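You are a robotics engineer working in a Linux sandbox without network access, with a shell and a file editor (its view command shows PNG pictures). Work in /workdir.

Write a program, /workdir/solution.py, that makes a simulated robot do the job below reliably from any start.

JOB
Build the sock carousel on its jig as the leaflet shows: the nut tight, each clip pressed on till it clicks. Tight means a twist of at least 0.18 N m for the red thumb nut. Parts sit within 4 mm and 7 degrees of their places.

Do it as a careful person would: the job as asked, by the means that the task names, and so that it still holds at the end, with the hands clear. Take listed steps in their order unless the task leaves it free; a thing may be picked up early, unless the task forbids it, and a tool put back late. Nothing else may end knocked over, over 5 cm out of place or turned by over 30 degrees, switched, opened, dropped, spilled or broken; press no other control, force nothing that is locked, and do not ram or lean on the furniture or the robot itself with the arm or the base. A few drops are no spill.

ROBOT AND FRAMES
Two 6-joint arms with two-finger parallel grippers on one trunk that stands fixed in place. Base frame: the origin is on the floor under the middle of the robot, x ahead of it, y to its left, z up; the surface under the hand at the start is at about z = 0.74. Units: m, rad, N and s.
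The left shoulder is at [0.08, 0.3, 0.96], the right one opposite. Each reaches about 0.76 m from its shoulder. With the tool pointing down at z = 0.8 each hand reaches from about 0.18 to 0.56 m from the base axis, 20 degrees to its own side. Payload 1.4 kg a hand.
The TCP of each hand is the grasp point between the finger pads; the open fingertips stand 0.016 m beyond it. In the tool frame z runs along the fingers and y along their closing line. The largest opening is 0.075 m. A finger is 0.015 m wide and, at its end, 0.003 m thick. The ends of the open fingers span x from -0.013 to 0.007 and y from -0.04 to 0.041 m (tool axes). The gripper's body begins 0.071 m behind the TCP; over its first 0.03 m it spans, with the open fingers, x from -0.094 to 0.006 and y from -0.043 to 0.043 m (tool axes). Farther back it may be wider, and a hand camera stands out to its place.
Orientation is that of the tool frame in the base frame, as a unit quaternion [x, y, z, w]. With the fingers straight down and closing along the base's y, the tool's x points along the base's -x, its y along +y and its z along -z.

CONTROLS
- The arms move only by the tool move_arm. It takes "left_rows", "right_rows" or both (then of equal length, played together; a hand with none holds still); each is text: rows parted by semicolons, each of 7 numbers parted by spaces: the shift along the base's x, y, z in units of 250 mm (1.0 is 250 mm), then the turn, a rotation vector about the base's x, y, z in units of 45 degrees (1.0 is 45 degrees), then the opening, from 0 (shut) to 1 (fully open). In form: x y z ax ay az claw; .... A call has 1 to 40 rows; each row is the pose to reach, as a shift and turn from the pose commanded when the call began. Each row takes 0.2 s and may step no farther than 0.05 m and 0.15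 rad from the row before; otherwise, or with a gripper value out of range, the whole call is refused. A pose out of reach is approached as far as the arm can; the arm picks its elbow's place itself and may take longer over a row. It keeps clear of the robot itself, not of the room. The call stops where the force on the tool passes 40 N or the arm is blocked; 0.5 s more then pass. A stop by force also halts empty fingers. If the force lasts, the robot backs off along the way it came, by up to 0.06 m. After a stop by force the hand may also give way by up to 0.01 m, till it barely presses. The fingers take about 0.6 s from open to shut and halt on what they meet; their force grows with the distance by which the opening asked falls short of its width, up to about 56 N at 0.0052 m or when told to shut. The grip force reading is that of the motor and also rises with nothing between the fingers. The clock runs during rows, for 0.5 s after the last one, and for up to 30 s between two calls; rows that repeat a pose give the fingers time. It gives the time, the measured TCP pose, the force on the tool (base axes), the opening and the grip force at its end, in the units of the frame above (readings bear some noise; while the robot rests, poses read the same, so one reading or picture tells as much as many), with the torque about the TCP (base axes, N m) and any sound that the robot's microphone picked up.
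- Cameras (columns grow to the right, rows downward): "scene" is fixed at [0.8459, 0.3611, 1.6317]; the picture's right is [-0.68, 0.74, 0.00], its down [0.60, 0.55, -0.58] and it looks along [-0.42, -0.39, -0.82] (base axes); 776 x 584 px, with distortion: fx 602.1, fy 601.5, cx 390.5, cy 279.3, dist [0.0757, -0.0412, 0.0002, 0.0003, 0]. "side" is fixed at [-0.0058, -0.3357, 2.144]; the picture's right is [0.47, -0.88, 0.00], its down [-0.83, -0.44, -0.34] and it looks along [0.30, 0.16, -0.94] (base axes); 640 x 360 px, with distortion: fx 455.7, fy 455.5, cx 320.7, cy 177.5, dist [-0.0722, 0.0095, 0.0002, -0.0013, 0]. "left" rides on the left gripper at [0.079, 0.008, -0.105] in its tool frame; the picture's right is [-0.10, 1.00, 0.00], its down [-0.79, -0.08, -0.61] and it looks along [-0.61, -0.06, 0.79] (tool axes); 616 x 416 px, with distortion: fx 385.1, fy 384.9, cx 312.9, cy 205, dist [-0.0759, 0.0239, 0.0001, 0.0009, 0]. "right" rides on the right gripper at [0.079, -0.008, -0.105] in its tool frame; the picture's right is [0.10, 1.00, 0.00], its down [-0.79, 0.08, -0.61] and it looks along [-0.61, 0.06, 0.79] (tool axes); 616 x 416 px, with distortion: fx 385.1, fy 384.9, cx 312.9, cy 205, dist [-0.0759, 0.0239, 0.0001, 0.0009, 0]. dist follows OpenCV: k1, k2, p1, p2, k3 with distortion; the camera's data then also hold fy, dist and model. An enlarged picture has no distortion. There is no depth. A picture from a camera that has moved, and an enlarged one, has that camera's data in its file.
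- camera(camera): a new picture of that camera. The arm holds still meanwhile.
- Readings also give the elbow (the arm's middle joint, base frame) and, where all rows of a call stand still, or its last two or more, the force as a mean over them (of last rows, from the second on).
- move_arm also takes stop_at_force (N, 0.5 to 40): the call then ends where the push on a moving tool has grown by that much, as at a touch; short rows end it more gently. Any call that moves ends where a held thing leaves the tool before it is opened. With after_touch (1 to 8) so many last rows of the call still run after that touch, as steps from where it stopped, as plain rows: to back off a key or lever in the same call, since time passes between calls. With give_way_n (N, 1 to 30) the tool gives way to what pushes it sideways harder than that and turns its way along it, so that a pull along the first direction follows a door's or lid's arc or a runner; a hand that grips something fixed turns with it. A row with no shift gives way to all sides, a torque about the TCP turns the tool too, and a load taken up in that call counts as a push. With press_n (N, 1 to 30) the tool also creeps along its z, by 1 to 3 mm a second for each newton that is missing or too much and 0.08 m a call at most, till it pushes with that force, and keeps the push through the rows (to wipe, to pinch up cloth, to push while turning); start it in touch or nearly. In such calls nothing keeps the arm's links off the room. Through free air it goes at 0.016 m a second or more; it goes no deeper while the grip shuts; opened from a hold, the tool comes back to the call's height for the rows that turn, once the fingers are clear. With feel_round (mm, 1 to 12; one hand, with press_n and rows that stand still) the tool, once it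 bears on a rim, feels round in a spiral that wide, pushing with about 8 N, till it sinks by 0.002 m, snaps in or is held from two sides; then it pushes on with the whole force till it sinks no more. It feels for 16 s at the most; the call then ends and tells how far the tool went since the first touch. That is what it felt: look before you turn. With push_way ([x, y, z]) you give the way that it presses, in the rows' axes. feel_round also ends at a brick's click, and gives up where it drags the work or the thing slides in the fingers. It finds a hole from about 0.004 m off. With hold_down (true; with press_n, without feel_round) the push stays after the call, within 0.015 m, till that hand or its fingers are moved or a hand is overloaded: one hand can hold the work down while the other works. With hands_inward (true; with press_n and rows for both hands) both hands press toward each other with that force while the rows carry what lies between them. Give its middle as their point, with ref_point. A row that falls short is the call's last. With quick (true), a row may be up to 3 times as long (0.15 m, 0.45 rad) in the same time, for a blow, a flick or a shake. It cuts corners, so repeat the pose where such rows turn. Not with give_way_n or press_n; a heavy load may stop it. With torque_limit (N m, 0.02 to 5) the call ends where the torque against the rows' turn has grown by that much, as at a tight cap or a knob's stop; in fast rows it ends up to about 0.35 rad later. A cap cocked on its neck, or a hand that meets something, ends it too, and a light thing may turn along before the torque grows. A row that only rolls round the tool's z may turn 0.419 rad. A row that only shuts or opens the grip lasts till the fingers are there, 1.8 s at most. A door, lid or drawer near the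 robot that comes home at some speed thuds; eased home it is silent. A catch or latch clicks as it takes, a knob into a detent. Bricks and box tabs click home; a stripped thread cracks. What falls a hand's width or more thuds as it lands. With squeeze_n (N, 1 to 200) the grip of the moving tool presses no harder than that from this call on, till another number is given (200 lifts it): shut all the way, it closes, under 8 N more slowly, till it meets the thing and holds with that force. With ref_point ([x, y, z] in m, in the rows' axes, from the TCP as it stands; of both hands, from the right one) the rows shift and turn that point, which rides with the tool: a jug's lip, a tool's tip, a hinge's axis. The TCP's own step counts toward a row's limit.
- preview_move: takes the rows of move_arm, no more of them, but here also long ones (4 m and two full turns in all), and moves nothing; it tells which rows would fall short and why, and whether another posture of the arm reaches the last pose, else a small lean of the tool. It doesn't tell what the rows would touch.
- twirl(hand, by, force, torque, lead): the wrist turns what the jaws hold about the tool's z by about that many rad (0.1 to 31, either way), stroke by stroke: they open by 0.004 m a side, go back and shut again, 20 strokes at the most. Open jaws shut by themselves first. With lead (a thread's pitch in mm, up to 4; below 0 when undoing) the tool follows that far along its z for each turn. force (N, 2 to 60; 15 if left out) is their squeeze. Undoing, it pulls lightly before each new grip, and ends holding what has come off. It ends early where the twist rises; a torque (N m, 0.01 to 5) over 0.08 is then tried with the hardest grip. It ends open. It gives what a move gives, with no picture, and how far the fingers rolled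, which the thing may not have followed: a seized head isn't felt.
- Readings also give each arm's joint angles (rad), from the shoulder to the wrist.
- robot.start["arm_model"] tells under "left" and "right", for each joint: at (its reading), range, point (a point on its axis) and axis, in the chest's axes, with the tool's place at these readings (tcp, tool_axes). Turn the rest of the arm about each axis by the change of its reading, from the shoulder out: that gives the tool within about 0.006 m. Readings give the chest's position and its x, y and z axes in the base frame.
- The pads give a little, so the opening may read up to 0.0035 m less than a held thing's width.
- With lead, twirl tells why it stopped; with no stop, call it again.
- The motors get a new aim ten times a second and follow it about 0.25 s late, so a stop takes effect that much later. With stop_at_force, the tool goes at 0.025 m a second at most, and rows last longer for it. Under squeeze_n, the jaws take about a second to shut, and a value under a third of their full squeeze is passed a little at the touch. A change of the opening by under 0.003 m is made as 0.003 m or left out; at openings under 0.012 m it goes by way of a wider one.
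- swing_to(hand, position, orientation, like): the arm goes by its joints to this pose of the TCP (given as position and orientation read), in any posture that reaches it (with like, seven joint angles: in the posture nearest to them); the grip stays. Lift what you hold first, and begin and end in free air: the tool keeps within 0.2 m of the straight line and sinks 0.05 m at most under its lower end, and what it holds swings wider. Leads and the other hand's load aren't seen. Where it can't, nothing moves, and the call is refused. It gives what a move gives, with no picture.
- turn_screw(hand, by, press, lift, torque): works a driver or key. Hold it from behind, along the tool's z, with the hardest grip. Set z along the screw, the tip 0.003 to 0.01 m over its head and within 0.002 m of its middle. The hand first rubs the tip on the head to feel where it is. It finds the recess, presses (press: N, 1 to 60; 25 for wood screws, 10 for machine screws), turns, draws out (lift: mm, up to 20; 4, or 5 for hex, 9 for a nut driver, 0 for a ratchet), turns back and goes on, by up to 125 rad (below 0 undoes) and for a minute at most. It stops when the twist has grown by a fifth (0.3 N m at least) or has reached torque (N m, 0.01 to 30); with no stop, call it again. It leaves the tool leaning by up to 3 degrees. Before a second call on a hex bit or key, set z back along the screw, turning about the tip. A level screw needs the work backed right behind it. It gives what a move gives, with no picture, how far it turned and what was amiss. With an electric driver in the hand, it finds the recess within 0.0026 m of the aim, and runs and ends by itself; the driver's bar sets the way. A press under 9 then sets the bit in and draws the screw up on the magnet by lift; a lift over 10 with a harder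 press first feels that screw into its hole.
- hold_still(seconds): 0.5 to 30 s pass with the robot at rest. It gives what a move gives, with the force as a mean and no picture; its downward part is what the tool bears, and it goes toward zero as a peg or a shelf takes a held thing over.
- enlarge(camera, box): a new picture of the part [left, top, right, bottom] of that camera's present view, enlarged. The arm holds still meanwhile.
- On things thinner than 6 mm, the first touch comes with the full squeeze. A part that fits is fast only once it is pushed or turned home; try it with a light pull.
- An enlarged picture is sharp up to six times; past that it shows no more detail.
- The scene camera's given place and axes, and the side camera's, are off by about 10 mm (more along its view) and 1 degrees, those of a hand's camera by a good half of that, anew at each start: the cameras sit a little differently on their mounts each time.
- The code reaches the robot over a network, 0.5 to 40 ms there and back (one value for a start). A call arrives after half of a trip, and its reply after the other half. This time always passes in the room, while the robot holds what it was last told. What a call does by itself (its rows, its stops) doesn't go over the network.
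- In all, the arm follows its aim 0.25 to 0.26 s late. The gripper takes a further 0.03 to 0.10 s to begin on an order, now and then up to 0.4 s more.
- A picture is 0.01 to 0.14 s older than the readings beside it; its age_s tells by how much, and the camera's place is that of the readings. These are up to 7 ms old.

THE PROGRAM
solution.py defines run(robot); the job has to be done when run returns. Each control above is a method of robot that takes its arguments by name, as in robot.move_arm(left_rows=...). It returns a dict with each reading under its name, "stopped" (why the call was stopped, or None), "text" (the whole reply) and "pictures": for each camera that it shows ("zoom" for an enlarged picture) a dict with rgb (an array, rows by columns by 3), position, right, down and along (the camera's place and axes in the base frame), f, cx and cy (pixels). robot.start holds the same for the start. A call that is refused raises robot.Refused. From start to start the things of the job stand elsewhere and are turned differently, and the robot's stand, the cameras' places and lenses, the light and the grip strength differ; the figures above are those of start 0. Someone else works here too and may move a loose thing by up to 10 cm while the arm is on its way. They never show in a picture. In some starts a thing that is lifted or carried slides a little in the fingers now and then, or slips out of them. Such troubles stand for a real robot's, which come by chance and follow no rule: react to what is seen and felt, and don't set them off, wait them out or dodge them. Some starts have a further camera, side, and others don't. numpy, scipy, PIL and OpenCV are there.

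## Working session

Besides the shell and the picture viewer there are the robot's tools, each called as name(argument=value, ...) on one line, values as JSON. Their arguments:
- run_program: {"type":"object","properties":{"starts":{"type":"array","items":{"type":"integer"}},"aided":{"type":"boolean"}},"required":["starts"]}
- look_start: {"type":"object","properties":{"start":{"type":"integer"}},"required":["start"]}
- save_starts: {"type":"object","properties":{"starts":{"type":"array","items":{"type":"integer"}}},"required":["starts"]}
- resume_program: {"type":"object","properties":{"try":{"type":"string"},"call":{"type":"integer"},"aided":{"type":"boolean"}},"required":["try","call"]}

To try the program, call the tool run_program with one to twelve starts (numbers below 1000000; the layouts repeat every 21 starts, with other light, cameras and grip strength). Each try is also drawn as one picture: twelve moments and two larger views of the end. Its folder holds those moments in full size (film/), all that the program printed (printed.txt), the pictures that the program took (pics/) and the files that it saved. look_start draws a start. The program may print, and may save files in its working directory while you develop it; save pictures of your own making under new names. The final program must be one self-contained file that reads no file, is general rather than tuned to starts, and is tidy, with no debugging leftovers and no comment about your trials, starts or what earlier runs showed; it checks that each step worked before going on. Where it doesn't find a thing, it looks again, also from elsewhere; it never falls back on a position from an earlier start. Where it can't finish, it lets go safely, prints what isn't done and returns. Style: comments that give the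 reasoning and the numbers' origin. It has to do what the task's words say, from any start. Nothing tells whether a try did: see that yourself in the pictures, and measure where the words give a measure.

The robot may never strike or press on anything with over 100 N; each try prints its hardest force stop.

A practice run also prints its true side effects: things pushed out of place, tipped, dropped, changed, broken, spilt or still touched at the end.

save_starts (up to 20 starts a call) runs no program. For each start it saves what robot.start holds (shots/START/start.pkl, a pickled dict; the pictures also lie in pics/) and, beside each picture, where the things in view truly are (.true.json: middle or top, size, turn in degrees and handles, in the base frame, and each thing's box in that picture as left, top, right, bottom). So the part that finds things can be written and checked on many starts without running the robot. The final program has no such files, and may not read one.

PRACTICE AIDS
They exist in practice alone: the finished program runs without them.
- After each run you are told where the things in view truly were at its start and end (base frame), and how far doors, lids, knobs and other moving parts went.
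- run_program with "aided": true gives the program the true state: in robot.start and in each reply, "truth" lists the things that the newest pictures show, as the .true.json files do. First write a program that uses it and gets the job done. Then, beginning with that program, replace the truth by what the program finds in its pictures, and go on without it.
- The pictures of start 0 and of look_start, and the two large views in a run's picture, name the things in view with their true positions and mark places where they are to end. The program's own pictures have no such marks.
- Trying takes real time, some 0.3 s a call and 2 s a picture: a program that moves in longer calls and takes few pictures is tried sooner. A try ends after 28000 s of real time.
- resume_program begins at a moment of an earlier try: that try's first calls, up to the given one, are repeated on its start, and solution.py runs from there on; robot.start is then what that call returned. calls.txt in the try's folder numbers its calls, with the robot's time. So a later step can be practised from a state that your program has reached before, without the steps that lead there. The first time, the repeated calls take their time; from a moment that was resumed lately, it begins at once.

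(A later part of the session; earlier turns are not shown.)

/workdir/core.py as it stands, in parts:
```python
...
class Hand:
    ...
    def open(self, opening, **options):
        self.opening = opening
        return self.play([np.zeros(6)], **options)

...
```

```bash
cd /workdir; cat src/10_base.py src/45_things.py src/55_room.py; cat dev.py ms.py tru.py rel.py
```

```text
import contextlib
import copy
import functools
from types import SimpleNamespace

import cv2
import numpy as np
from scipy.optimize import linear_sum_assignment
from scipy.spatial import ConvexHull
from scipy.spatial.transform import Rotation

MM = 0.001
DEG = np.pi / 180
X, Y, Z = np.eye(3)


# ---------------------------------------------------------------- poses (4 x 4 matrices)

def rot(vector):
    return cv2.Rodrigues(np.asarray(vector, float))[0]


def rotvec(matrix):
    return Rotation.from_matrix(matrix[:3, :3]).as_rotvec()


def pose(position=(0, 0, 0), rotation=None):
    t = np.eye(4)
    t[:3, 3] = position
    if rotation is not None:
        t[:3, :3] = rotation
    return t


def shift(x=0.0, y=0.0, z=0.0):
    return pose((x, y, z))


def turn(axis, angle):
    return pose(rotation=rot(np.asarray(axis) * angle))


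def inv(t):
    return pose(-t[:3, :3].T @ t[:3, 3], t[:3, :3].T)


def apply(t, points):
    return np.asarray(points) @ t[:3, :3].T + t[:3, 3]


def twist(v):
    """The pose made of a shift v[:3] and a rotation vector v[3:]."""
    return pose(v[:3], rot(v[3:]))


def untwist(t):
    return np.r_[t[:3, 3], rotvec(t)]


def nudge(t, v):
    """t shifted by v[:3] and turned about its own origin by v[3:], both in the outer axes."""
    return pose(t[:3, 3] + v[:3], rot(v[3:]) @ t[:3, :3])


def gap(a, b):
    """The nudge that takes pose a to pose b."""
    return np.r_[b[:3, 3] - a[:3, 3], rotvec(b[:3, :3] @ a[:3, :3].T)]


def unit(v):
    return v / max(np.linalg.norm(v), 1e-12)


def norm(v):
    return float(np.linalg.norm(v))


def wrap(angle, period=2 * np.pi):
    return (angle + period / 2) % period - period / 2


def heading(v):
    return np.arctan2(v[1], v[0])


def grid_of(*axes):
    return np.stack(np.meshgrid(*axes, indexing="ij"), -1).reshape(-1, len(axes))


def ramp(value, low, high):
    return np.clip((value - low) / (high - low), 0, 1)


def angle_between(a, b):
    return np.arccos(np.clip(unit(a) @ unit(b), -1, 1))


# ---------------------------------------------------------------- the things, measured from pictures (mm)

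TABLE = 0.74
JIG_TOP = TABLE + 80 * MM
SLOT_TURN = 72 * DEG
PIN_RADIUS, PIN_TOP, STUD_TOP = 21.0, 9.0, 33.0
# How far the hub can turn clockwise in the jig's key.
HUB_STOP = -3.5 * DEG

# The jig's frame: the origin in the middle of the hub's plate, x along one of its five slots.
HUB = Shape([post(30, -7.5, 0, n=40), post(3.9, 0, STUD_TOP, chamfer=1)]
            + [apply(turn(Z, k * SLOT_TURN), post(3, 0, PIN_TOP, PIN_RADIUS, n=16)) for k in range(5)]
            + [apply(turn(Z, (k + 0.5) * SLOT_TURN), prism([(14, 0), (29.8, 10.4), (29.8, -10.4)], 0, 5.6))
               for k in range(5)])
# The rim's edges are chamfered, and show 2 mm below its top.
RIM = Shape([post(128.2, -10.4, -2, n=96)], [(circle(65.9, -2, n=64), Z)])
STAND = Shape([post(100, -80, -10)])
SHELF = Shape([block(-90, 165, -437, 437, 817, 880)])

# The leaflet's frame: the origin under the middle of its lower edge, x away from the reader.
LEAFLET_LEAN = turn(Y, 30 * DEG)
LEAFLET = Shape([apply(shift(z=8 * MM) @ LEAFLET_LEAN, block(0, 3, -210, 210, 0, 305))])
BOARD_TOP = 12.0
BOARD = Shape([block(-145, 145, -64, 64, 0, BOARD_TOP)])


def fingers(opening, top=5):
    """Both fingers in the tool's frame, down to their top-th section. A section gives its z, the
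    x of the back edge, and the y of the inner face and of the outer face in front and behind."""
    sections = [(15, -4.5, 0.1, 2.8, 2.8), (2.4, -17.9, 0.4, 5, 4.5), (-12, -26.7, 0.7, 7.6, 7.7),
                (-27.2, -37.4, 1, 13.9, 14.6), (-46, -70, 1.3, 21.8, 18.4), (-56, -94, 1.5, 25.5, 22)][:top + 1]
    rings = [[(6.2, inner, z), (6.2, front, z), (back, inner, z), (back, behind, z)]
             for z, back, inner, front, behind in sections]
    return [(np.array(a + b) * MM + Y * opening / 2) * [1, side, 1] for side in (1, -1) for a, b in zip(rings, rings[1:])]


@functools.lru_cache(maxsize=None)
def hand_shape_mm(opening):
    return Shape(fingers(opening * MM) + [block(-94, 10, -65, 65, -100, -54)])


def hand_shape(opening):
    """The fingers and the gripper's front, as they stand in the way of their own camera."""
    return hand_shape_mm(round(opening / MM))


class Solid:
    """A box, or a cylinder along its z, that the robot keeps clear of. Sizes are in mm."""

    def __init__(self, place, low, high, cylinder=False):
        low, high = np.array(low) * MM, np.array(high) * MM
        self.place, self.half, self.cylinder = place @ pose((low + high) / 2), (high - low) / 2, cylinder

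    def at(self, place):
        return Solid(place @ self.place, -self.half / MM, self.half / MM, self.cylinder)

    def distance(self, points):
        p = np.abs((points - self.place[:3, 3]) @ self.place[:3, :3])
        if self.cylinder:
            a, b = np.hypot(p[..., 0], p[..., 1]) - self.half[0], p[..., 2] - self.half[2]
            return np.hypot(np.maximum(a, 0), np.maximum(b, 0)) + np.minimum(np.maximum(a, b), 0)
        a, b, c = np.moveaxis(p - self.half, -1, 0)
        outside = np.sqrt(np.maximum(a, 0) ** 2 + np.maximum(b, 0) ** 2 + np.maximum(c, 0) ** 2)
        return outside + np.minimum(np.maximum(np.maximum(a, b), c), 0)


def solid_box(x0, x1, y0, y1, z0, z1):
    return Solid(np.eye(4), (x0, y0, z0), (x1, y1, z1))


def solid_post(radius, z0, z1, x=0.0, y=0.0):
    return Solid(np.eye(4), (x - radius, y - radius, z0), (x + radius, y + radius, z1), True)


TINT = {"green": np.array([0, -1, 0]), "red": np.array([0, 1, -0.4]), "yellow": np.array([0, -0.6, 0.8]), "blue": np.array([0, -0.4, -0.9])}


class Kind:
    """A kind of part. Its origin is the lower mouth of its hole, with z up as it is fitted."""

    def __init__(self, name, colour, count, shape, solids, rests):
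        self.name, self.colour, self.count, self.shape, self.solids = name, colour, count, shape, solids
        self.low, self.high = shape.corners.min(axis=0), shape.corners.max(axis=0)
        self.middle = (self.low + self.high) / 2
        # Balls that stand for the part when it is carried: its corners, and points along its edges.
        ends = shape.corners[shape.edges]
        points = (ends[:, :1] + np.linspace(0, 1, 16)[:, None] * (ends[:, 1:] - ends[:, :1])).reshape(-1, 3)
        points = points[np.unique((points / (6 * MM)).round(), axis=0, return_index=True)[1]]
        self.balls = np.c_[points, np.zeros(len(points))]
        # Points spread through its body, where a picture has to show its colour.
        cloud = grid_of(*(np.linspace(a, b, max(5, int((b - a) / (3 * MM))) + 2)[1:-1] for a, b in zip(self.low, self.high)))
        inside = np.any([(cloud @ p[:, :3].T + p[:, 3]).max(axis=1) < -1 * MM for p in shape.planes], axis=0)
        self.body = cloud[inside][np.random.default_rng(0).permutation(inside.sum())[:60]]
        # The ways it can rest on a level top: its middle over the origin, its length along x.
        self.rests = []
        for rest in rests:
            rest = rest @ pose(-self.middle)
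            self.rests.append(shift(z=-apply(rest, shape.corners)[:, 2].min()) @ rest)
        self.length = np.eye(3)[np.argmax(self.high - self.low)]
        self.round = self.high[0] - self.low[0] == self.high[1] - self.low[1] > self.high[2]

    def stands(self, place):
        return abs(place[2, :3] @ self.length) > 0.85

    def nearest_rest(self, place):
        return min(self.rests, key=lambda rest: norm(np.abs(rest[2, :3]) - np.abs(place[2, :3])))

    def levelled(self, place):
        """The place turned about the part's middle into the nearest way of resting."""
        ups = [Z] + [rest[2, :3] * [side, side, 1] for rest in self.rests for side in (1, -1)]
        up = max(ups, key=lambda up: up @ place[2, :3])
        return place @ pose(self.middle) @ turn(unit(np.cross(up, place[2, :3])), angle_between(up, place[2, :3])) @ pose(-self.middle)


def clip_kind(colour, length, socket, hole, half_width, sections):
    body = np.array([(a * half, b * half_width, z) for a in (1, -1) for b in (1, -1) for z, half in sections]) * MM
    shape = Shape([post(socket, 0, 9.9, n=24), body], [(circle(hole, 0), -Z)], TINT[colour])
    # Lying, it rests on its socket and near the tip of its jaws.
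    return Kind(colour + " clip", colour, 5, shape,
                [solid_post(socket, 0, 10), solid_box(-sections[0][1], sections[0][1], -half_width, half_width, 10, length)],
                [turn(Y, 93 * DEG), turn(Y, 91 * DEG) @ turn(Z, 90 * DEG)])


# An arm's head, round its hole, is a little higher than its bar.
ARM_TOP, HEAD_TOP = 11.2, 12.0
INNER_PEG, OUTER_PEG, PEG_TOP = 51.4, 102.6, 20.0
ARM = Kind("arm", "green", 5,
           Shape([block(-8.5, 115.5, -6.95, 6.95, 0, ARM_TOP), post(2.5, ARM_TOP, PEG_TOP, INNER_PEG, n=16, chamfer=1),
                  post(3.5, ARM_TOP, PEG_TOP, OUTER_PEG, n=16, chamfer=1)],
                 [(circle(3.65, ARM_TOP), Z), (circle(3.65, 0), -Z), (np.array([(9.1, -6.5, ARM_TOP), (9.1, 6.5, ARM_TOP)]) * MM, Z)], TINT["green"]),
           [solid_box(-9, 115, -7, 7, 0, ARM_TOP), solid_post(2.5, ARM_TOP, 20, INNER_PEG), solid_post(3.5, ARM_TOP, 20, OUTER_PEG)],
           [np.eye(4)])
DISC = Kind("clamp disc", "white", 1, Shape([post(27.7, 0, 4, n=40), post(12.8, 4, 12, n=32)], [(circle(4.6, 12), Z), (circle(4.6, 0), -Z)]),
            [solid_post(28, 0, 4), solid_post(13, 4, 12)], [np.eye(4)])
NUT = Kind("thumb nut", "red", 1, Shape([post(7.6, 0, 6, n=24), post(14, 6, 16, n=32)], [(circle(4.2, 16), Z), (circle(4.2, 0), -Z)], TINT["red"]),
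           [solid_post(7.6, 0, 6), solid_post(14, 6, 16)], [np.eye(4)])
# A clip's x stands on its two flat faces; the sections give its z and half its thickness there.
YELLOW = clip_kind("yellow", 47, 6.5, 2.65, 5.85, [(12.9, 6.05), (39.6, 5.0), (47, 2.35)])
BLUE = clip_kind("blue", 56, 8.3, 3.7, 7.5, [(12.8, 7.7), (46.3, 6.4), (56, 3.1)])
CLIPS = [YELLOW, BLUE]
KINDS = [ARM, DISC, NUT] + CLIPS

JIG_SOLIDS = [solid_post(130, -12, 0), solid_post(117, -80, -12), solid_post(31.5, 0, 6), solid_post(24, 0, 9), solid_post(4, 0, 35)]
LEAFLET_SOLIDS = [solid_box(0, 6, -215, 215, -10, 310).at(shift(z=8 * MM) @ LEAFLET_LEAN), solid_box(0, 190, -215, 215, 0, 10),
                  solid_box(90, 190, -150, 150, 0, 160)]
BOARD_SOLIDS = [solid_box(-145, 145, -64, 64, 0, BOARD_TOP)] + [solid_post(3.5, BOARD_TOP, 21, x, y)
                                                               for x in range(-116, 117, 58) for y in (-36, 36)]
# The walls behind the table and to its right, from the jig's middle.
WALL_SOLIDS = [solid_box(570, 900, -900, 900, 0, 1500), solid_box(-300, 900, -1100, -760, 0, 1500)]
# The robot's own shelf, with 5 mm to spare since the arm refuses to come near it, and the mast on it.
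TRUNK_SOLIDS = [solid_box(-90, 170, -442, 442, 812, 885), solid_post(45, 880, 1800, -20)]


# ---------------------------------------------------------------- keeping clear

def hand_balls(hand, opening):
    """Balls (x, y, z, radius) that cover a gripper and its camera, in the tool's frame."""
    return hand_balls_mm(hand, round(opening / MM))


@functools.lru_cache(maxsize=None)
def hand_balls_mm(hand, opening):
    points, opening = [], opening * MM
    for k, piece in enumerate(fingers(opening)):
        # Close together at the fingertips, which work beside thin pegs.
        step = (3, 5, 8, 12, 12)[k % 5] * MM
        for along in np.linspace(0, 1, int((piece[0, 2] - piece[4, 2]) / step) + 2)[:-1]:
            ring = piece[:4] + along * (piece[4:] - piece[:4])
            for front, back in (ring[[0, 2]], ring[[1, 3]]):
                points += list(np.linspace(front, back, int((front[0] - back[0]) / step) + 2))
    half = opening / 2 / MM + 15
    balls = [(x, y, -62, 12) for x in (-4, -24, -44, -64, -85) for y in (-half, 0, half)]
    balls += [(x, y, -80, 11) for x in (-4, -24, -44, -64, -85) for y in (-37, -18, 0, 18, 37)]
    balls += [(-44, 0, z, 32) for z in (-105, -130)] + [(-85, 0, z, 24) for z in (-105, -125)]
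    balls += [(85, 8 * SIDE[hand], -112, 19)] + [(x, 8 * SIDE[hand], -130 + x / 5, 8) for x in range(-10, 70, 13)]
    return np.vstack([np.c_[points, np.zeros(len(points))], np.array(balls) * MM])


def arm_balls(hand, q):
    """Balls that cover an arm from its elbow to its wrist, for a posture or many."""
    out = np.stack([np.cos(q[..., 0]), -SIDE[hand] * np.sin(q[..., 0]), 0 * q[..., 0]], -1)

    def lean(angle):
        return np.sin(angle)[..., None] * out + np.cos(angle)[..., None] * Z

    pitch = q[..., 1:4].sum(axis=-1)
    elbow = arm_base(hand) + 0.02 * out + UPPER_ARM * lean(q[..., 1])
    knuckle = elbow + FOREARM * lean(q[..., 1] + q[..., 2] - FOREARM_KINK)
    wrist = knuckle + WRIST * lean(pitch)
    centres = [elbow + (knuckle - elbow) * k / 5 for k in range(6)] + [wrist, wrist + 0.04 * lean(pitch - np.pi / 2)]
    centres = np.stack(centres, -2)
    return np.concatenate([centres, np.full(centres.shape[:-1] + (1,), 0.04)], -1)


def carried(tools, balls):
    """Balls of the tool's frame in the room, for a pose or many."""
    centres = balls[..., :3] @ np.swapaxes(tools[..., :3, :3], -1, -2) + tools[..., None, :3, 3]
    return np.concatenate([centres, np.broadcast_to(balls[..., 3:], centres.shape[:-1] + (1,))], -1)


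def clearance(balls, solids, enough=0.04):
    """The least distance from each cloud of balls to the solids, up to enough."""
    centres, radii = balls[..., :3], balls[..., 3]
    least = np.full(balls.shape[:-2], enough)
    low, high = (centres - radii[..., None]).min(axis=-2), (centres + radii[..., None]).max(axis=-2)
    for solid in solids:
        reach = np.abs(solid.place[:3, :3]) @ solid.half + enough
        near = np.all((low < solid.place[:3, 3] + reach) & (high > solid.place[:3, 3] - reach), axis=-1)
        if near.any():
            least[near] = np.minimum(least[near], (solid.distance(centres[near]) - radii[near]).min(axis=-1))
    return least


def own_room(hand, q, balls):
    """The distance from balls that a hand carries to its own arm's base and upper arm."""
    shoulder, elbow = arm_base(hand), arm_balls(hand, q)[..., :1, :3]
    centres, radii, upper = balls[..., :3] - shoulder, balls[..., 3], elbow - shoulder
    along = np.clip((centres * upper).sum(axis=-1, keepdims=True) / (upper * upper).sum(axis=-1, keepdims=True), 0, 1)
    to_base = solid_post(65, -80, 60).distance(centres)
    return (np.minimum(np.linalg.norm(centres - along * upper, axis=-1) - 0.05, to_base) - radii).min(axis=-1)


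TABLE_SOLID = solid_box(-2000, 2000, -2000, 2000, 0, TABLE / MM)


def strain(q):
    """How awkward postures are: near 0 for easy ones, and infinite within 3 degrees of a joint's
    end or with the elbow all but straight."""
    low = np.where(np.arange(6) == 2, FOREARM_KINK + 0.15, LOW)
    room = np.nan_to_num(np.minimum(q - low, HIGH - q))
    cost = (np.maximum(1 - room / [0.3, 0.3, 0.6, 0.25, 0.5, 0.3], 0) ** 2).sum(axis=-1)
    return np.where(room.min(axis=-1) > 0.05, cost, np.inf)
from core import *
import pickle
from PIL import Image
np.set_printoptions(precision=3,suppress=True,linewidth=170)
def draw(view,items,scale=1,box=None):
    im=cv2.resize(view.rgb,None,fx=scale,fy=scale,interpolation=cv2.INTER_CUBIC)
    for it in items:
        shape,seen=it[:2];bl=it[2] if len(it)>2 else ();col=it[3] if len(it)>3 else (255,0,255)
        e=Edges(view,shape,seen,bl,spacing=4/scale)
        for u in (e.uv+.5)*scale-.5: cv2.circle(im,(int(round(u[0]*16)),int(round(u[1]*16))),10,col,-1,cv2.LINE_AA,4)
    if box is not None: im=im[int(box[1]*scale):int(box[3]*scale),int(box[0]*scale):int(box[2]*scale)]
    return im
def grid(ims,out,cols=3,w=None,labels=None):
    if w: ims=[cv2.resize(i,(w,int(i.shape[0]*w/i.shape[1])),interpolation=cv2.INTER_AREA if w<i.shape[1] else cv2.INTER_CUBIC) for i in ims]
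    H=max(i.shape[0] for i in ims);W=max(i.shape[1] for i in ims);rows=-(-len(ims)//cols)
    M=np.zeros((rows*H,cols*W,3),np.uint8)
    for k,i in enumerate(ims):
        y,x=k//cols*H,k%cols*W;M[y:y+i.shape[0],x:x+i.shape[1]]=i
        cv2.putText(M,str(labels[k] if labels else k),(x+4,y+16),0,.5,(255,255,0),1,cv2.LINE_AA)
    Image.fromarray(M).save(out)
def loadpic(path):
    import json
    d=json.load(open(path+'.json'));d['rgb']=np.array(Image.open(path+'.png').convert('RGB'));return d
def tcp(r,h): return pose(r[h+'_position'],Rotation.from_quat(r[h+'_orientation']).as_matrix())
def ba(items,make,G,free,iters=4,reach=4,prior=(.004,.004,.01,.06,.06,.06),gsig=2.):
    """items: list of dict(views=[(view,Tcam_from_group,blockers)],S=pose); make(g)->list of shapes' (pieces,marks)"""
    G=dict(G)
    for it in range(iters):
        defs=make(G);shapes=[Shape(*d) for d in defs]
        def corners(g): return [np.vstack(list(d[0])+[m[0] for m in d[1]]) for d in make(g)]
        c0=corners(G);dc=[[(b-a)/1e-3 for a,b in zip(c0,corners({**G,k:G[k]+1e-3}))] for k in free]
        H=np.eye(len(free))/gsig**2;b=np.zeros(len(free));back=[];sc=[]
        for item in items:
            S=item['S'];A=[];B=[];r=[];w=[]
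            for v,T,bl in item['views']:
                for si,sh in enumerate(shapes):
                    e=Edges(v,sh,T@S,bl,3.)
                    if len(e)<8: continue
                    e.search(reach+1);miss,ww=e.match(T@S,max(.8,reach/3));o=e.offsets(T@S)
                    A.append(np.array([e.offsets(T@nudge(S,s))-o for s in np.eye(6)*1e-6]).T*1e6)
                    p0=e.points;cols=[]
                    for d in dc:
                        dd=d[si][sh.edges[e.edge]];e.points=p0+1e-2*(dd[:,0]*(1-e.share[:,None])+dd[:,1]*e.share[:,None]);cols.append((e.offsets(T@S)-o)*100)
                    B.append(np.array(cols).T);r.append(miss);w.append(ww)
            A,B,r,w=np.vstack(A),np.vstack(B),np.concatenate(r),np.concatenate(w);item['score']=w.mean();sc.append(w.mean())
            Hi=np.linalg.inv(A.T@(A*w[:,None])+np.diag(np.array(item.get('prior',prior))**-2.));AB=A.T@(B*w[:,None]);ar=A.T@(r*w)
            H+=B.T@(B*w[:,None])-AB.T@Hi@AB;b+=B.T@(r*w)-AB.T@Hi@ar;back.append((Hi,AB,ar))
        d=np.linalg.solve(H,b)
        for k,x in zip(free,d): G[k]+=x
        for item,(Hi,AB,ar) in zip(items,back): item['S']=nudge(item['S'],Hi@(ar-AB@d))
    print('score',np.round(np.mean(sc),3),{k:round(float(v),2) for k,v in G.items()})
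    return G
def full(v):
    r,g,b=np.log(cv2.GaussianBlur(v.rgb.astype(np.float32),(0,0),0.8)+12).transpose(2,0,1)
    v.tones=np.dstack([(r+g+b)/3,1.2*(r-g),0.9*(r+g)/2-0.9*b]);v.known_slopes={};return v
NAMED={'hub':HUB,'rim':RIM,'leaflet':LEAFLET,'board':BOARD,**{k.name:k.shape for k in KINDS}}
class Tracer:
    """dev: logs to trace.txt, streams views to views.pkl, saves the state at each step"""
    def __init__(s): s.f=open('trace.txt','w');s.v=open('views.pkl','wb');s.last=None;s.troubles=[]
    def line(s,*a): print(*[np.round(x,1) if isinstance(x,np.ndarray) else round(x,3) if isinstance(x,float) else x for x in a],file=s.f,flush=True)
    def __call__(s,cell,tag,view,*a):
        import rec,time
        n=cell.robot.n;cell.robot.note=s.line
        if view is not None:
            things,a=a[0],a[1:]
            pickle.dump((n,tag,rec.slim(view),[(next(k for k,x in NAMED.items() if x is sh),p) for sh,p in things],{h.name:(h.grip,h.held and h.held.kind.name) for h in cell.hands.values()}),s.v);s.v.flush()
        if tag=='step': rec.save(cell,f'state{n}.pkl');a+=('sim',round(cell.robot.time),'wall',round(time.time()-cell.robot.t0),'cpu',round(time.process_time()))
        if tag=='TROUBLE': s.troubles.append(f'{n} {a[0]}');rec.save(cell,f'trouble{n}.pkl')
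        s.line(n,tag,*a)
def dev_run(robot,state=None,action=None):
    import rec,traceback,time
    cv2.setNumThreads(1);tr=Tracer();Cell.trace=lambda s,*a:tr(s,*a)
    c=rec.load(state,robot) if state else Builder(rec.Rec(robot));c.robot.note=tr.line
    try:
        if not state and action: c.survey()
        action(c) if action else c.build()
    except Exception as e:
        tr.line(traceback.format_exc());print('CRASH',repr(e))
    if not action:
        try: c.leave()
        except Exception as e: tr.line(traceback.format_exc())
    rec.save(c,'end.pkl')
    print([len(c.fitted(k)) for k in KINDS],c.robot.n,'calls, wall',round(time.time()-c.robot.t0),'cpu',round(time.process_time()),tr.troubles[:8])
# python ms.py cols width [raw] RUN:sel RUN:sel ...
from show import *
a=sys.argv;ims=[];lab=[]
for spec in a[3:]:
    if spec=='raw': continue
    r,sel=spec.split(':')
    for n,tag,v,P,G in load(r):
        if any(match(s,n,tag) for s in sel.split(',')):
            ims.append(v.rgb if 'raw' in a else draw(v,[(NAMED[k],inv(v.pose)@p) for k,p in P if (inv(v.pose)@p)[2,3]>.02]));lab.append(f'{r[-2:]} {n} {tag}')
grid(ims[:30],'/workdir/v/a.png',min(int(a[1]),len(ims)),int(a[2]),lab)
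from dev import *
import rec,glob,sys
def log(run): return list(rec.stream(glob.glob(f'/workdir/runs/*{run}')[0]+'/log.pkl'))
def tr(run):
    d={}
    for l in open(glob.glob(f'/workdir/runs/*{run}')[0]+'/trace.txt'):
        w=l.split()
        if w and w[0].isdigit(): d.setdefault(int(w[0]),[]).append(l.strip())
    return d
from tru import *
def state(truth):
    A=np.array([[*t['centre'][:2],t['yaw']*DEG] for t in truth[:5]])
    P=A[:,:2]-.0535*np.c_[np.cos(A[:,2]),np.sin(A[:,2])];c=P.mean(0);ang=np.arctan2(*(P-c).T[::-1])
    d=wrap(ang-A[:,2]);rel=wrap(A[:,2]-A[0,2],72*DEG);rel-=rel.mean()
    return np.r_[-d.mean()/DEG+rel/DEG, wrap((A[0,2]-rel[0]+d.mean()),72*DEG)/DEG,np.linalg.norm(P-c,axis=1).mean()/MM]
if __name__=='__main__':
  for s in sys.argv[1:]:
    L=log(s);T=tr(s);f=lambda w:next((n for n in sorted(T) for l in T[n] if w in l),None)
    a,b,c=f('step clamp'),f('step thumb'),f('step yellow')
    if not c: continue
    m=lambda i,j:np.mean([state(x[3]['truth']) for x in L[i:j]],0).round(1)
    hub=[state(x[3]['truth'])[5] for x in L[c:]]
    print(s,'before',m(a,b),'\n      after',m(c,c+250),'end',m(-150,None)[:5],'hub range',np.percentile(hub,[1,99]).round(1))
```

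```bash
cd /workdir; python - <<'E'
import re
s=open('rel.py').read()
s=s.replace("f('step clamp'),f('step thumb'),f('step yellow')","f('x clamp disc'),f('x thumb nut'),f('5 x yellow')")
open('rel.py','w').write(s)
E
OMP_NUM_THREADS=1 python rel.py 029_start33 029_start34 029_start35 029_start36 029_start37 029_start38 029_start39 029_start40 029_start42 029_start44 029_start45 029_start52; grep -h TROUBLE runs/029_*/trace.txt | cut -d' ' -f3- | sort | uniq -c | sort -rn
```

```text
029_start33 before [-4.7 -4.7 -4.7 -4.7 -4.7  0.7 20.2] 
      after [-0.6 -2.6 -1.6  0.4  0.4 -3.4 21. ] end [-1.3 -3.3 -2.4 -0.2 -1. ] hub range [-4.4 -0.6]
029_start34 before [-1.8 -2.8 -1.8 -1.8  1.2 -2.2 20.3] 
      after [-0.8 -0.8 -0.8  0.9  1.9 -3.2 20.9] end [-1.2 -0.6 -1.2  1.4  2.4] hub range [-4.4 -2.5]
029_start35 before [-3.2 -4.2 -3.2 -4.2 -2.2 -0.8 20.8] 
      after [-1.3 -1.1 -3.3 -0.7 -2.3 -3.9 20.6] end [-1.5 -1.2 -4.1 -1.1 -5.1] hub range [-4.9  2.7]
029_start36 before [-5.3 -5.3 -6.3 -5.3 -6.3  1.3 20.4] 
      after [-0.   0.2 -2.1  0.2 -2.  -3.6 20.9] end [-0.5  1.6 -2.8  0.  -2.3] hub range [-4.1 -1.5]
029_start37 before [-4.7 -4.7 -5.7 -4.7 -4.9  0.7 20.9] 
      after [-0.1  0.7 -1.  -1.1 -1.1 -2.9 20.6] end [-1.2  1.5 -1.5 -0.6 -1.3] hub range [-3.9 -1.1]
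029_start38 before [-5.6 -4.6 -4.6 -4.6 -4.6  0.6 20.5] 
      after [-2.3  1.3 -1.2 -0.8  0.5 -3.6 20.8] end [-2.7  0.6  5.6 -2.6  0.2] hub range [-4.   2.9]
029_start39 before [-4.3 -4.4 -4.3 -5.3 -5.   0.3 20.4] 
      after [-0.9  1.  -0.5 -1.2  0.5 -2.8 20.8] end [-0.6  1.3 -0.3 -0.7  0.7] hub range [-4.   0.4]
029_start40 before [-4.7 -5.7 -5.7 -4.7 -4.7  0.7 20.5] 
      after [-1.1 -0.2 -0.3 -1.4  0.8 -2.5 20.8] end [-1.2  0.9  0.2 -1.8  1.2] hub range [-3.1 -0.1]
029_start42 before [-2.3 -2.4 -2.8 -2.4 -3.4 -1.6 20.5] 
      after [ 1.1 -1.9 -0.2  0.5 -1.7 -3.3 20.7] end [-2.4 -3.  -0.6  0.8 -2.2] hub range [-8.  3.]
029_start44 before [-5.2 -4.6 -5.4 -5.2 -4.4  0.4 20.3] 
      after [-1.1 -0.3 -2.1 -1.7 -0.4 -1.7 21. ] end [-0.1 -0.  -1.1 -1.5  0.7] hub range [-2.4 -0.9]
029_start45 before [-6.7 -6.7 -6.7 -5.5 -5.7  1.7 20.7] 
      after [-2.9 -2.1 -0.8 -1.4 -2.1 -1.9 20.8] end [-2.7 -2.6 -0.7 -4.7 -7.9] hub range [-2.9  1.4]
029_start52 before [-1.4 -2.4 -1.4 -1.4 -1.4 -2.6 20.8] 
      after [ 0.  -0.7 -0.7 -1.7 -1.7 -3.3 20.5] end [-0.4 -0.6 -0.8 -1.8 -1.2] hub range [-4.5 -1.8]
     11 the blue clip doesn't click
      8 the blue clip doesn't go on
      5 no blue clip can be reached
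      3 no blue clip could be fetched
      3 a pose is out of reach
      2 the right arm can't reach a pose
      1 the clamp disc doesn't go on
      1 the blue clip slipped out of the fingers
      1 the blue clip didn't stay on its peg
```

```bash
cd /workdir; for s in 35 45; do echo == $s; grep -n "step\|TROUBLE" runs/029_start$s/trace.txt | cut -c1-110 | tail -22; done
```

```text
== 35
66:167 step fit 1 x arm sim 279 wall 547 cpu 24
96:216 step fit 1 x clamp disc sim 342 wall 676 cpu 30
114:253 step fit 1 x thumb nut sim 387 wall 772 cpu 34
133:302 step tighten the nut sim 472 wall 934 cpu 50
177:426 step fit 5 x yellow clip sim 702 wall 1501 cpu 53
209:487 step fit 4 x yellow clip sim 783 wall 1673 cpu 60
245:548 step fit 3 x yellow clip sim 871 wall 1872 cpu 75
271:588 step fit 2 x yellow clip sim 918 wall 1983 cpu 79
304:637 step fit 1 x yellow clip sim 979 wall 2132 cpu 84
339:698 step fit 5 x blue clip sim 1050 wall 2297 cpu 87
369:753 step fit 4 x blue clip sim 1126 wall 2429 cpu 94
405:805 step fit 3 x blue clip sim 1186 wall 2540 cpu 96
457:876 step fit 2 x blue clip sim 1276 wall 2714 cpu 105
488:925 step fit 1 x blue clip sim 1341 wall 2837 cpu 113
534:989 TROUBLE the blue clip doesn't click
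535:989 step fit 1 x blue clip sim 1413 wall 2988 cpu 115
558:1029 TROUBLE the blue clip doesn't go on
559:1029 step fit 1 x blue clip sim 1455 wall 3057 cpu 116
589:1074 TROUBLE the blue clip doesn't click
590:1074 step fit 1 x blue clip sim 1503 wall 3153 cpu 118
615:1112 TROUBLE the blue clip doesn't click
616:1112 step fit 1 x blue clip sim 1541 wall 3238 cpu 119
== 45
124:264 step fit 1 x thumb nut sim 448 wall 913 cpu 97
141:303 step tighten the nut sim 488 wall 996 cpu 98
179:426 step fit 5 x yellow clip sim 723 wall 1568 cpu 102
216:490 step fit 4 x yellow clip sim 831 wall 1830 cpu 142
248:550 step fit 3 x yellow clip sim 929 wall 2043 cpu 171
284:616 step fit 2 x yellow clip sim 1051 wall 2290 cpu 214
329:696 step fit 1 x yellow clip sim 1179 wall 2504 cpu 246
365:755 step fit 5 x blue clip sim 1256 wall 2638 cpu 252
396:813 step fit 4 x blue clip sim 1349 wall 2803 cpu 275
426:872 step fit 3 x blue clip sim 1427 wall 2928 cpu 281
454:914 step fit 2 x blue clip sim 1473 wall 3017 cpu 284
487:962 step fit 1 x blue clip sim 1532 wall 3125 cpu 289
517:1008 TROUBLE the blue clip doesn't click
518:1008 step fit 1 x blue clip sim 1593 wall 3244 cpu 294
547:1049 TROUBLE the blue clip doesn't click
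548:1049 step fit 1 x blue clip sim 1635 wall 3336 cpu 294
573:1085 TROUBLE the blue clip doesn't click
574:1085 step fit 1 x blue clip sim 1672 wall 3447 cpu 295
586:1109 TROUBLE a pose is out of reach
587:1109 step fit 1 x blue clip sim 1698 wall 3500 cpu 296
596:1128 TROUBLE a pose is out of reach
597:1128 step fit 1 x blue clip sim 1714 wall 3537 cpu 297
```

```bash
cd /workdir; sed -n '488,660p' runs/029_start35/trace.txt | cut -c1-200
```

```text
925 step fit 1 x blue clip sim 1341 wall 2837 cpu 113
925 plan blue clip False 0.685 right [12.  0.  0.] [-11.    0.   42.3] 0.031 [ 390.8 -402.1  749.6] [ 449.1 -110.9  820. ]
928 seen [0, 0, 0, 0, 1]
929 pin [59. 32. 35. 26.] 1.0 1.0 [ 391.1 -403.2  749.7] -2.6
932 take [-1.3  0.1 -0.5 -0.5  2.  -4.1] 0.014 59.4 [-0.6  0.1  0.5]
936 held 0.53 0.53 [-0.  -0.1  1.1  0.  -0.9 -0.2] 14.1 0.08
939 set [ 1.4  0.5 -0.1  0.  -0.3  0.2] 3.351 [-0.6 -0.9  2.9]
941 plan blue clip True 0.669 right [-42.   0.   0.] [-6.3  0.  35.8] 0.031 [ 449.1 -110.9  848. ] [586.4 -15.5 831.2]
943 seen [0, 0, 0, 0, 1]
944 pin [76. 21.] 1.0 1.0 [ 450.9 -109.5  847.7] 57.293
947 take [-0.5 -0.3 -0.8  1.   2.2  0.7] 0.014 59.3 [0.1 0.  0.3]
952 held 0.45 0.45 [-0.6  0.3 -0.7 -1.1  0.5 -0.2] 14.1 0.072
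952 target 0.0 116 [ 0.5 -0.8  0.3  0.   0.   0. ] [-0.1 -1.3 -4.1]
953 tap [4.6 0. ] [5.6 3. ] 4.287 0.6
954 more [7.4 3.8] 0.151 2.3
955 more [9.1 4.5] -0.652 2.5
956 tap [0.2 0. ] [4.4 1.3] 0.15 0.9
957 more [5.5 1.4] -1.223 2.1
958 tap [0.5 0. ] [3.8 0.6] 0.02 0.5
959 more [4.8 1.2] -1.14 2.0
960 tap [0.5 0. ] [ 2.6 -0.2] -0.564 1.6
961 tap [0.2 0. ] [ 2.2 -0.1] -0.586 1.2
962 more [4.1 1.3] -0.951 3.2
963 tap [0. 0.] [ 1.  -0.2] -1.214 4.2
964 tap [-0.5  0. ] [-3.2 -2.5] -1.011 3.1
965 tap [-0.5  0. ] [-1.4 -0.4] 0.541 0.8
966 more [-0.2  0.6] -1.28 1.3
970 held 0.63 0.63 [-0.3 -0.4  0.1  0.6 -0.2 -0.3] 14.1 0.054
970 target 0.0 0 [1.2 1.1 0.4 0.  0.  0. ] [-0.1 -1.3 -4.1]
971 tap [-2.3  3.9] [4.4 1.9] -0.757 2.0
972 tap [0.5 0. ] [5.4 2.5] -0.901 4.0
973 tap [0.5 0. ] [3.  0.8] -0.954 3.8
974 tap [0.5 0. ] [2.9 0.1] -0.993 4.3
975 tap [0.2 0. ] [-4.4 -4.8] -8.418 1.1
976 push [ 1.5  1.  -0.7  0.2 -0.4 -0. ] [-0.4  0.3  2.7] 14.1 
977 push [ 1.   0.8 -1.4  0.3 -0.4  0. ] [-6.9 -5.4  1.5] 14.1 
978 push [ 1.9  1.2 -0.7  0.4 -0.6 -0. ] [-0.1  0.7  5.6] 14.1 
979 push [ 1.6  0.9 -1.5  0.4 -0.6 -0. ] [-0.9 -0.1  5.3] 14.1 
980 push [ 1.9  0.9 -2.7  0.5 -0.9  0. ] [-6.2 -3.2  7.4] 14.1 
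981 push [ 2.7 -0.3 -2.3  0.1 -1.  -0.1] [-4.8 -1.7  7.9] 14.1 
982 push [ 3.4 -0.2 -1.7 -0.  -1.  -0.2] [-0.9  1.9  9.5] 14.1 
983 push [ 2.8  0.1 -2.8 -0.1 -1.  -0. ] [-3.4 -1.1 10.8] 14.1 
984 push [ 2.7  0.4 -3.4 -0.2 -1.1 -0. ] [-3.6 -0.7 13.4] 14.1 
985 push [ 2.7  0.6 -3.9 -0.1 -1.1 -0. ] [-3.4 -0.8 13.7] 14.1 
986 push [ 2.7  0.7 -4.4 -0.1 -1.2  0.1] [-6.3 -2.  13.4] 14.1 
987 push [ 2.7  0.7 -4.4 -0.1 -1.2  0. ] [-7.5 -2.2 14.9] 14.1 
989 TROUBLE the blue clip doesn't click
989 step fit 1 x blue clip sim 1413 wall 2988 cpu 115
991 held 0.52 0.52 [-0.1  0.1  0.1 -0.1 -0.3 -0. ] 14.1 0.08
994 set [-0.3  0.3  0.5 -0.3 -0.2  0.1] 3.998 [ 0.1 -0.9  2.1]
996 plan blue clip True 0.731 left [-42.   0.   0.] [-6.3  0.  35.8] 0.031 [376.9   0.2 848. ] [586.4 -15.5 831.2]
999 seen [0, 0, 0, 0, 1]
1000 pin [64. 18.] 1.0 1.0 [375.5   0.6 848.3] 57.292
1003 take [-0.3  0.6 -0.3  0.8  3.  -2.3] 0.014 58.6 [0.1 0.3 0.7]
1008 held 0.5 0.5 [0.7 0.1 0.5 0.4 0.5 0.2] 14.1 0.08
1008 target 0.0 0 [-0.5  0.2 -0.1  0.   0.   0. ] [-0.1 -1.3 -4.1]
1009 tap [4.6 0. ] [ 6.7 -0.4] 1.15 -1.1
1010 more [6.9 0. ] -5.533 -0.5
1014 held 0.46 0.46 [ 0.4 -0.2 -0.3  0.4  1.2  0.1] 14.1 0.08
1014 target 0.0 0 [0. 0. 0. 0. 0. 0.] [-0.1 -1.3 -4.1]
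1015 tap [-2.3  3.9] [-0.6  0.8] -6.243 0.8
1019 held 0.53 0.53 [-0.   0.1  0.   0.1  0.4  0.3] 14.1 0.079
1019 target 0.0 0 [0. 0. 0. 0. 0. 0.] [-0.1 -1.3 -4.1]
1020 tap [-2.2 -4. ] [-2.  -3.6] -4.46 0.8
1021 more [-1.5 -3.9] -6.703 0.9
1025 held 0.51 0.51 [-0.2 -0.   0.2 -0.1 -0.1 -0.1] 14.1 0.08
1025 target 0.0 0 [-0.5  0.1 -0.1  0.   0.   0. ] [-0.1 -1.3 -4.1]
1026 tap [4.6 0.1] [ 7.4 -1. ] 3.036 0.0
1027 more [ 7.1 -0. ] -3.186 -0.3
1028 more [6.8 0. ] -6.102 -1.2
1029 TROUBLE the blue clip doesn't go on
1029 step fit 1 x blue clip sim 1455 wall 3057 cpu 116
1031 held 0.56 0.56 [ 0.1  0.2 -0.1 -0.6  0.4  0.2] 14.1 0.08
1035 set [-0.7 -1.3 -0.9  0.1  0.1  0.1] 3.561 [-0.6  1.1  1.6]
1037 plan blue clip True 1.669 right [-42.   0.   0.] [-6.3  0.  35.8] 0.031 [376.9   0.2 848. ] [586.4 -15.5 831.2]
1040 seen [0, 0, 0, 0, 1]
1041 pin [77. 16.] 1.0 0.995 [378.1  -3.2 848.4] 57.296
1044 take [-0.3 -0.1  1.  -2.8 -1.5 -2.2] 0.014 59.2 [-0.3 -1.1 -0.6]
1049 held 0.6 0.6 [-0.9 -0.3 -0.5  0.1 -0.  -0.6] 14.1 0.065
1049 target 0.0 29 [0.5 0.3 0.3 0.  0.  0. ] [-0.1 -1.3 -4.1]
1050 tap [4.6 0. ] [4.4 0. ] -8.018 -0.4
1054 held 0.6 0.6 [-0.2  0.2  0.2 -0.4 -0.4  0.2] 14.1 0.08
1054 target 0.0 0 [0.3 0.7 0.1 0.  0.  0. ] [-0.1 -1.3 -4.1]
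1055 tap [-2.3  3.9] [-2.  5.] -0.425 0.1
1056 more [0.4 6.7] -0.595 1.4
1057 tap [0.2 0. ] [0.2 6.4] -0.677 0.6
1058 more [1.2 6.8] -0.565 2.6
1059 tap [0.2 0. ] [1.2 3.7] -0.318 2.0
1060 tap [0.2 0. ] [-3.2  0.6] -7.986 0.7
1061 push [ 1.1  0.5 -0.9  0.2 -0.4  0. ] [0.  0.3 3. ] 14.1 
1062 push [ 1.3  0.6 -1.4  0.4 -0.6  0.1] [-0.3  1.7  5.5] 14.1 
1063 push [ 1.2  0.5 -1.8  0.4 -0.6  0. ] [-1.   1.2  5.5] 14.1 
1064 push [ 1.3  0.5 -2.2  0.4 -0.6  0. ] [-1.7 -0.8  6.5] 14.1 
1065 push [ 2.2  0.8 -1.7  0.3 -0.7  0. ] [-2.8 -1.1  5.9] 14.1 
1066 push [ 2.1  0.2 -2.8  0.3 -0.8  0. ] [-4.1 -1.6  7. ] 14.1 
1067 push [ 2.5 -0.3 -3.2  0.2 -0.9 -0.1] [-3.2 -2.4  7.4] 14.1 
1068 push [ 2.7 -0.3 -3.5  0.2 -1.  -0.1] [-3.8 -0.8 11.1] 14.1 
1069 push [ 3.4  0.  -3.3  0.1 -0.9 -0.1] [-6.1 -3.2 10.9] 14.1 
1070 push [ 3.6 -0.1 -3.7 -0.  -0.8 -0.2] [-6.1 -3.1 11.8] 14.1 
1071 push [ 3.5 -0.8 -5.3 -0.4 -1.4 -0.3] [-6.4 -3.2 12.8] 14.1 
1072 push [ 3.9 -0.4 -4.9 -0.5 -1.4 -0.4] [-5.4 -1.9 14.7] 14.1 
1074 TROUBLE the blue clip doesn't click
1074 step fit 1 x blue clip sim 1503 wall 3153 cpu 118
1076 held 0.21 0.21 [ 0.3  0.4 -0.4 -0.2  0.9  0.2] 14.1 -0.08
1079 set [ 2.3  3.5  2.3  0.7 -0.9 -0. ] 5.778 [0.1 0.  1.3]
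1082 plan blue clip True 1.15 right [-48.   0.   0.] [ 0.  -7.1 35.1] 0.031 [437.5 -83.7 848. ] [586.4 -15.5 831.2]
1084 seen [0, 0, 0, 0, 1]
1085 pin [59. 25.] 1.0 0.778 [439.1 -82.9 849.2] 57.293
1088 take [-1.   0.7 -0.  -3.4  0.6 -5.8] 0.014 59.0 [ 0.  -0.1 -0.8]
1093 held 0.54 0.54 [-1.  -0.1  0.5 -0.6 -0.9 -0.1] 13.9 0.08
1093 target 0.53 225 [-0.3  3.2  0.4 -0.   0.4  3.4] [-0.1 -1.3 -4.1]
1096 held 0.54 0.54 [-0.4 -0.   0.5  0.  -0.6 -0. ] 13.9 0.08
1096 target 0.62 230 [ 2.4  4.1  0.5 -0.1  0.4  0.2] [-0.2 -0.9 -0.7]
1097 tap [4.6 0. ] [3.4 1.1] 0.323 3.6
1098 tap [ 0.  -0.5] [-5.5 -2.4] -15.501 2.6
1099 push [ 6.2  3.5  8.2  0.9 -1.9  0.1] [3.  0.6 4.2] 13.9 
1100 push [ 5.   3.5  7.8  1.1 -1.8  0.2] [-0.7 -0.9  2.4] 13.9 
1101 push [ 5.4  3.8  8.7  1.1 -1.9  0.3] [3.1 1.3 4.5] 13.9 
1102 push [ 4.1  3.3  6.5  1.1 -1.9  0.3] [-7.6 -1.9  3. ] 13.9 
1103 push [ 4.7  3.4  7.5  1.  -1.7  0.3] [-2.2 -1.6  4.2] 13.9 
1104 push [ 4.9  3.5  7.1  0.9 -1.4  0.4] [-4.8 -0.9  3.5] 13.9 
1105 push [ 4.1  3.2  5.6  0.9 -1.6  0.3] [-2.5 -0.7  5.4] 13.9 
1106 push [ 4.3  3.8  6.   1.  -1.5  0.4] [-4.  -0.9  6.2] 13.9 
1107 push [ 3.2  4.6  5.4  1.3 -1.2  0.6] [-6.3 -2.1  7.2] 13.9 
1108 push [ 3.7  4.8  5.4  1.3 -1.3  0.5] [0.6 0.5 9.7] 13.9 
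1109 push [ 3.5  4.2  4.1  1.4 -1.2  0.4] [ 0.7  0.5 10.1] 13.9 
1110 push [ 3.   3.9  3.4  1.4 -1.1  0.3] [ 0.6 -0.9 11. ] 13.9 
1112 TROUBLE the blue clip doesn't click
1112 step fit 1 x blue clip sim 1541 wall 3238 cpu 119
1114 held 0.48 0.48 [-0.5  0.1 -0.1 -0.4 -0.3 -0.5] 13.9 0.08
1117 set [ 0.1  1.   1.1  0.2 -0.3 -0.1] 4.573 [-0.8  0.1  1.2]
1120 plan blue clip True 1.718 left [-42.   0.   0.] [-6.3  0.  35.8] 0.031 [ 449.1 -110.9  848. ] [586.9  -6.8 831.2]
1123 seen [0, 0, 0, 0, 1]
1124 pin [74. 38.] 1.0 0.6 [ 450.9 -110.6  847. ] 57.294
1128 take [-0.4  1.5 -1.2  5.7  7.4  3. ] 0.014 59.0 [-0.5 -0.4  1. ]
1133 held 0.48 0.48 [1.6 0.  0.1 0.3 1.1 0.3] 14.1 0.046
1133 target 0.05 42 [-0.2  1.  -0.1 -0.  -0.  -0.1] [-0.3 -0.5 -0.5]
1134 tap [4.6 0. ] [ 4.9 -0.3] 0.223 0.5
1135 more [ 6.8 -1.8] -2.007 2.6
1136 more [ 8.  -2.6] -2.355 3.5
1137 tap [ 1.2 -0.2] [ 6.2 -0.5] -1.93 1.5
1138 tap [ 1.2 -0.2] [1.8 2.5] -8.054 1.7
1139 push [ 1.2 -0.4 -0.8 -0.3 -0.6  0.1] [ 1.6 -1.6  1.5] 14.1 
1140 push [ 1.1 -0.4 -1.5 -0.2 -0.5  0. ] [-1.4 -0.4  2.7] 14.1 
1141 push [ 1.1 -0.3 -1.  -0.3 -0.6  0.1] [ 2.2 -1.8  2.9] 14.1 
1142 push [ 1.4  0.  -2.1 -0.3 -0.7  0.2] [ 0.6 -0.6  5.9] 14.1 
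1143 push [ 1.6  0.4 -2.6 -0.1 -0.7  0.2] [-3.1  1.9  5.3] 14.1 
1144 push [ 2.4  1.1 -3.1  0.1 -0.9  0.3] [-8.   4.1  6.3] 14.1 
1145 push [ 2.4  0.9 -3.5  0.1 -0.9  0.3] [-5.4  1.8  8.1] 14.1 
1146 push [ 2.6 -0.2 -3.6 -0.1 -1.1  0.2] [-4.3  0.9  9.9] 14.1 
1147 push [ 2.7  0.1 -4.2  0.2 -0.9  0.3] [-6.5  2.4 10.6] 14.1 
1148 push [ 2.8 -0.2 -4.4  0.  -1.2  0.3] [-4.8  1.6 12.9] 14.1 
1149   ! None snap
1149 push [ 2.1  0.  -5.6  0.2 -1.   0.1] [-7.1  4.1 13.4] 14.1 snap
1153 target 0.62 144 [-2.6  2.2 -0.1  1.3 -0.4 -0.5] [-0.3 -0.5 -0.5]
1153 after 1.0 0.35
```

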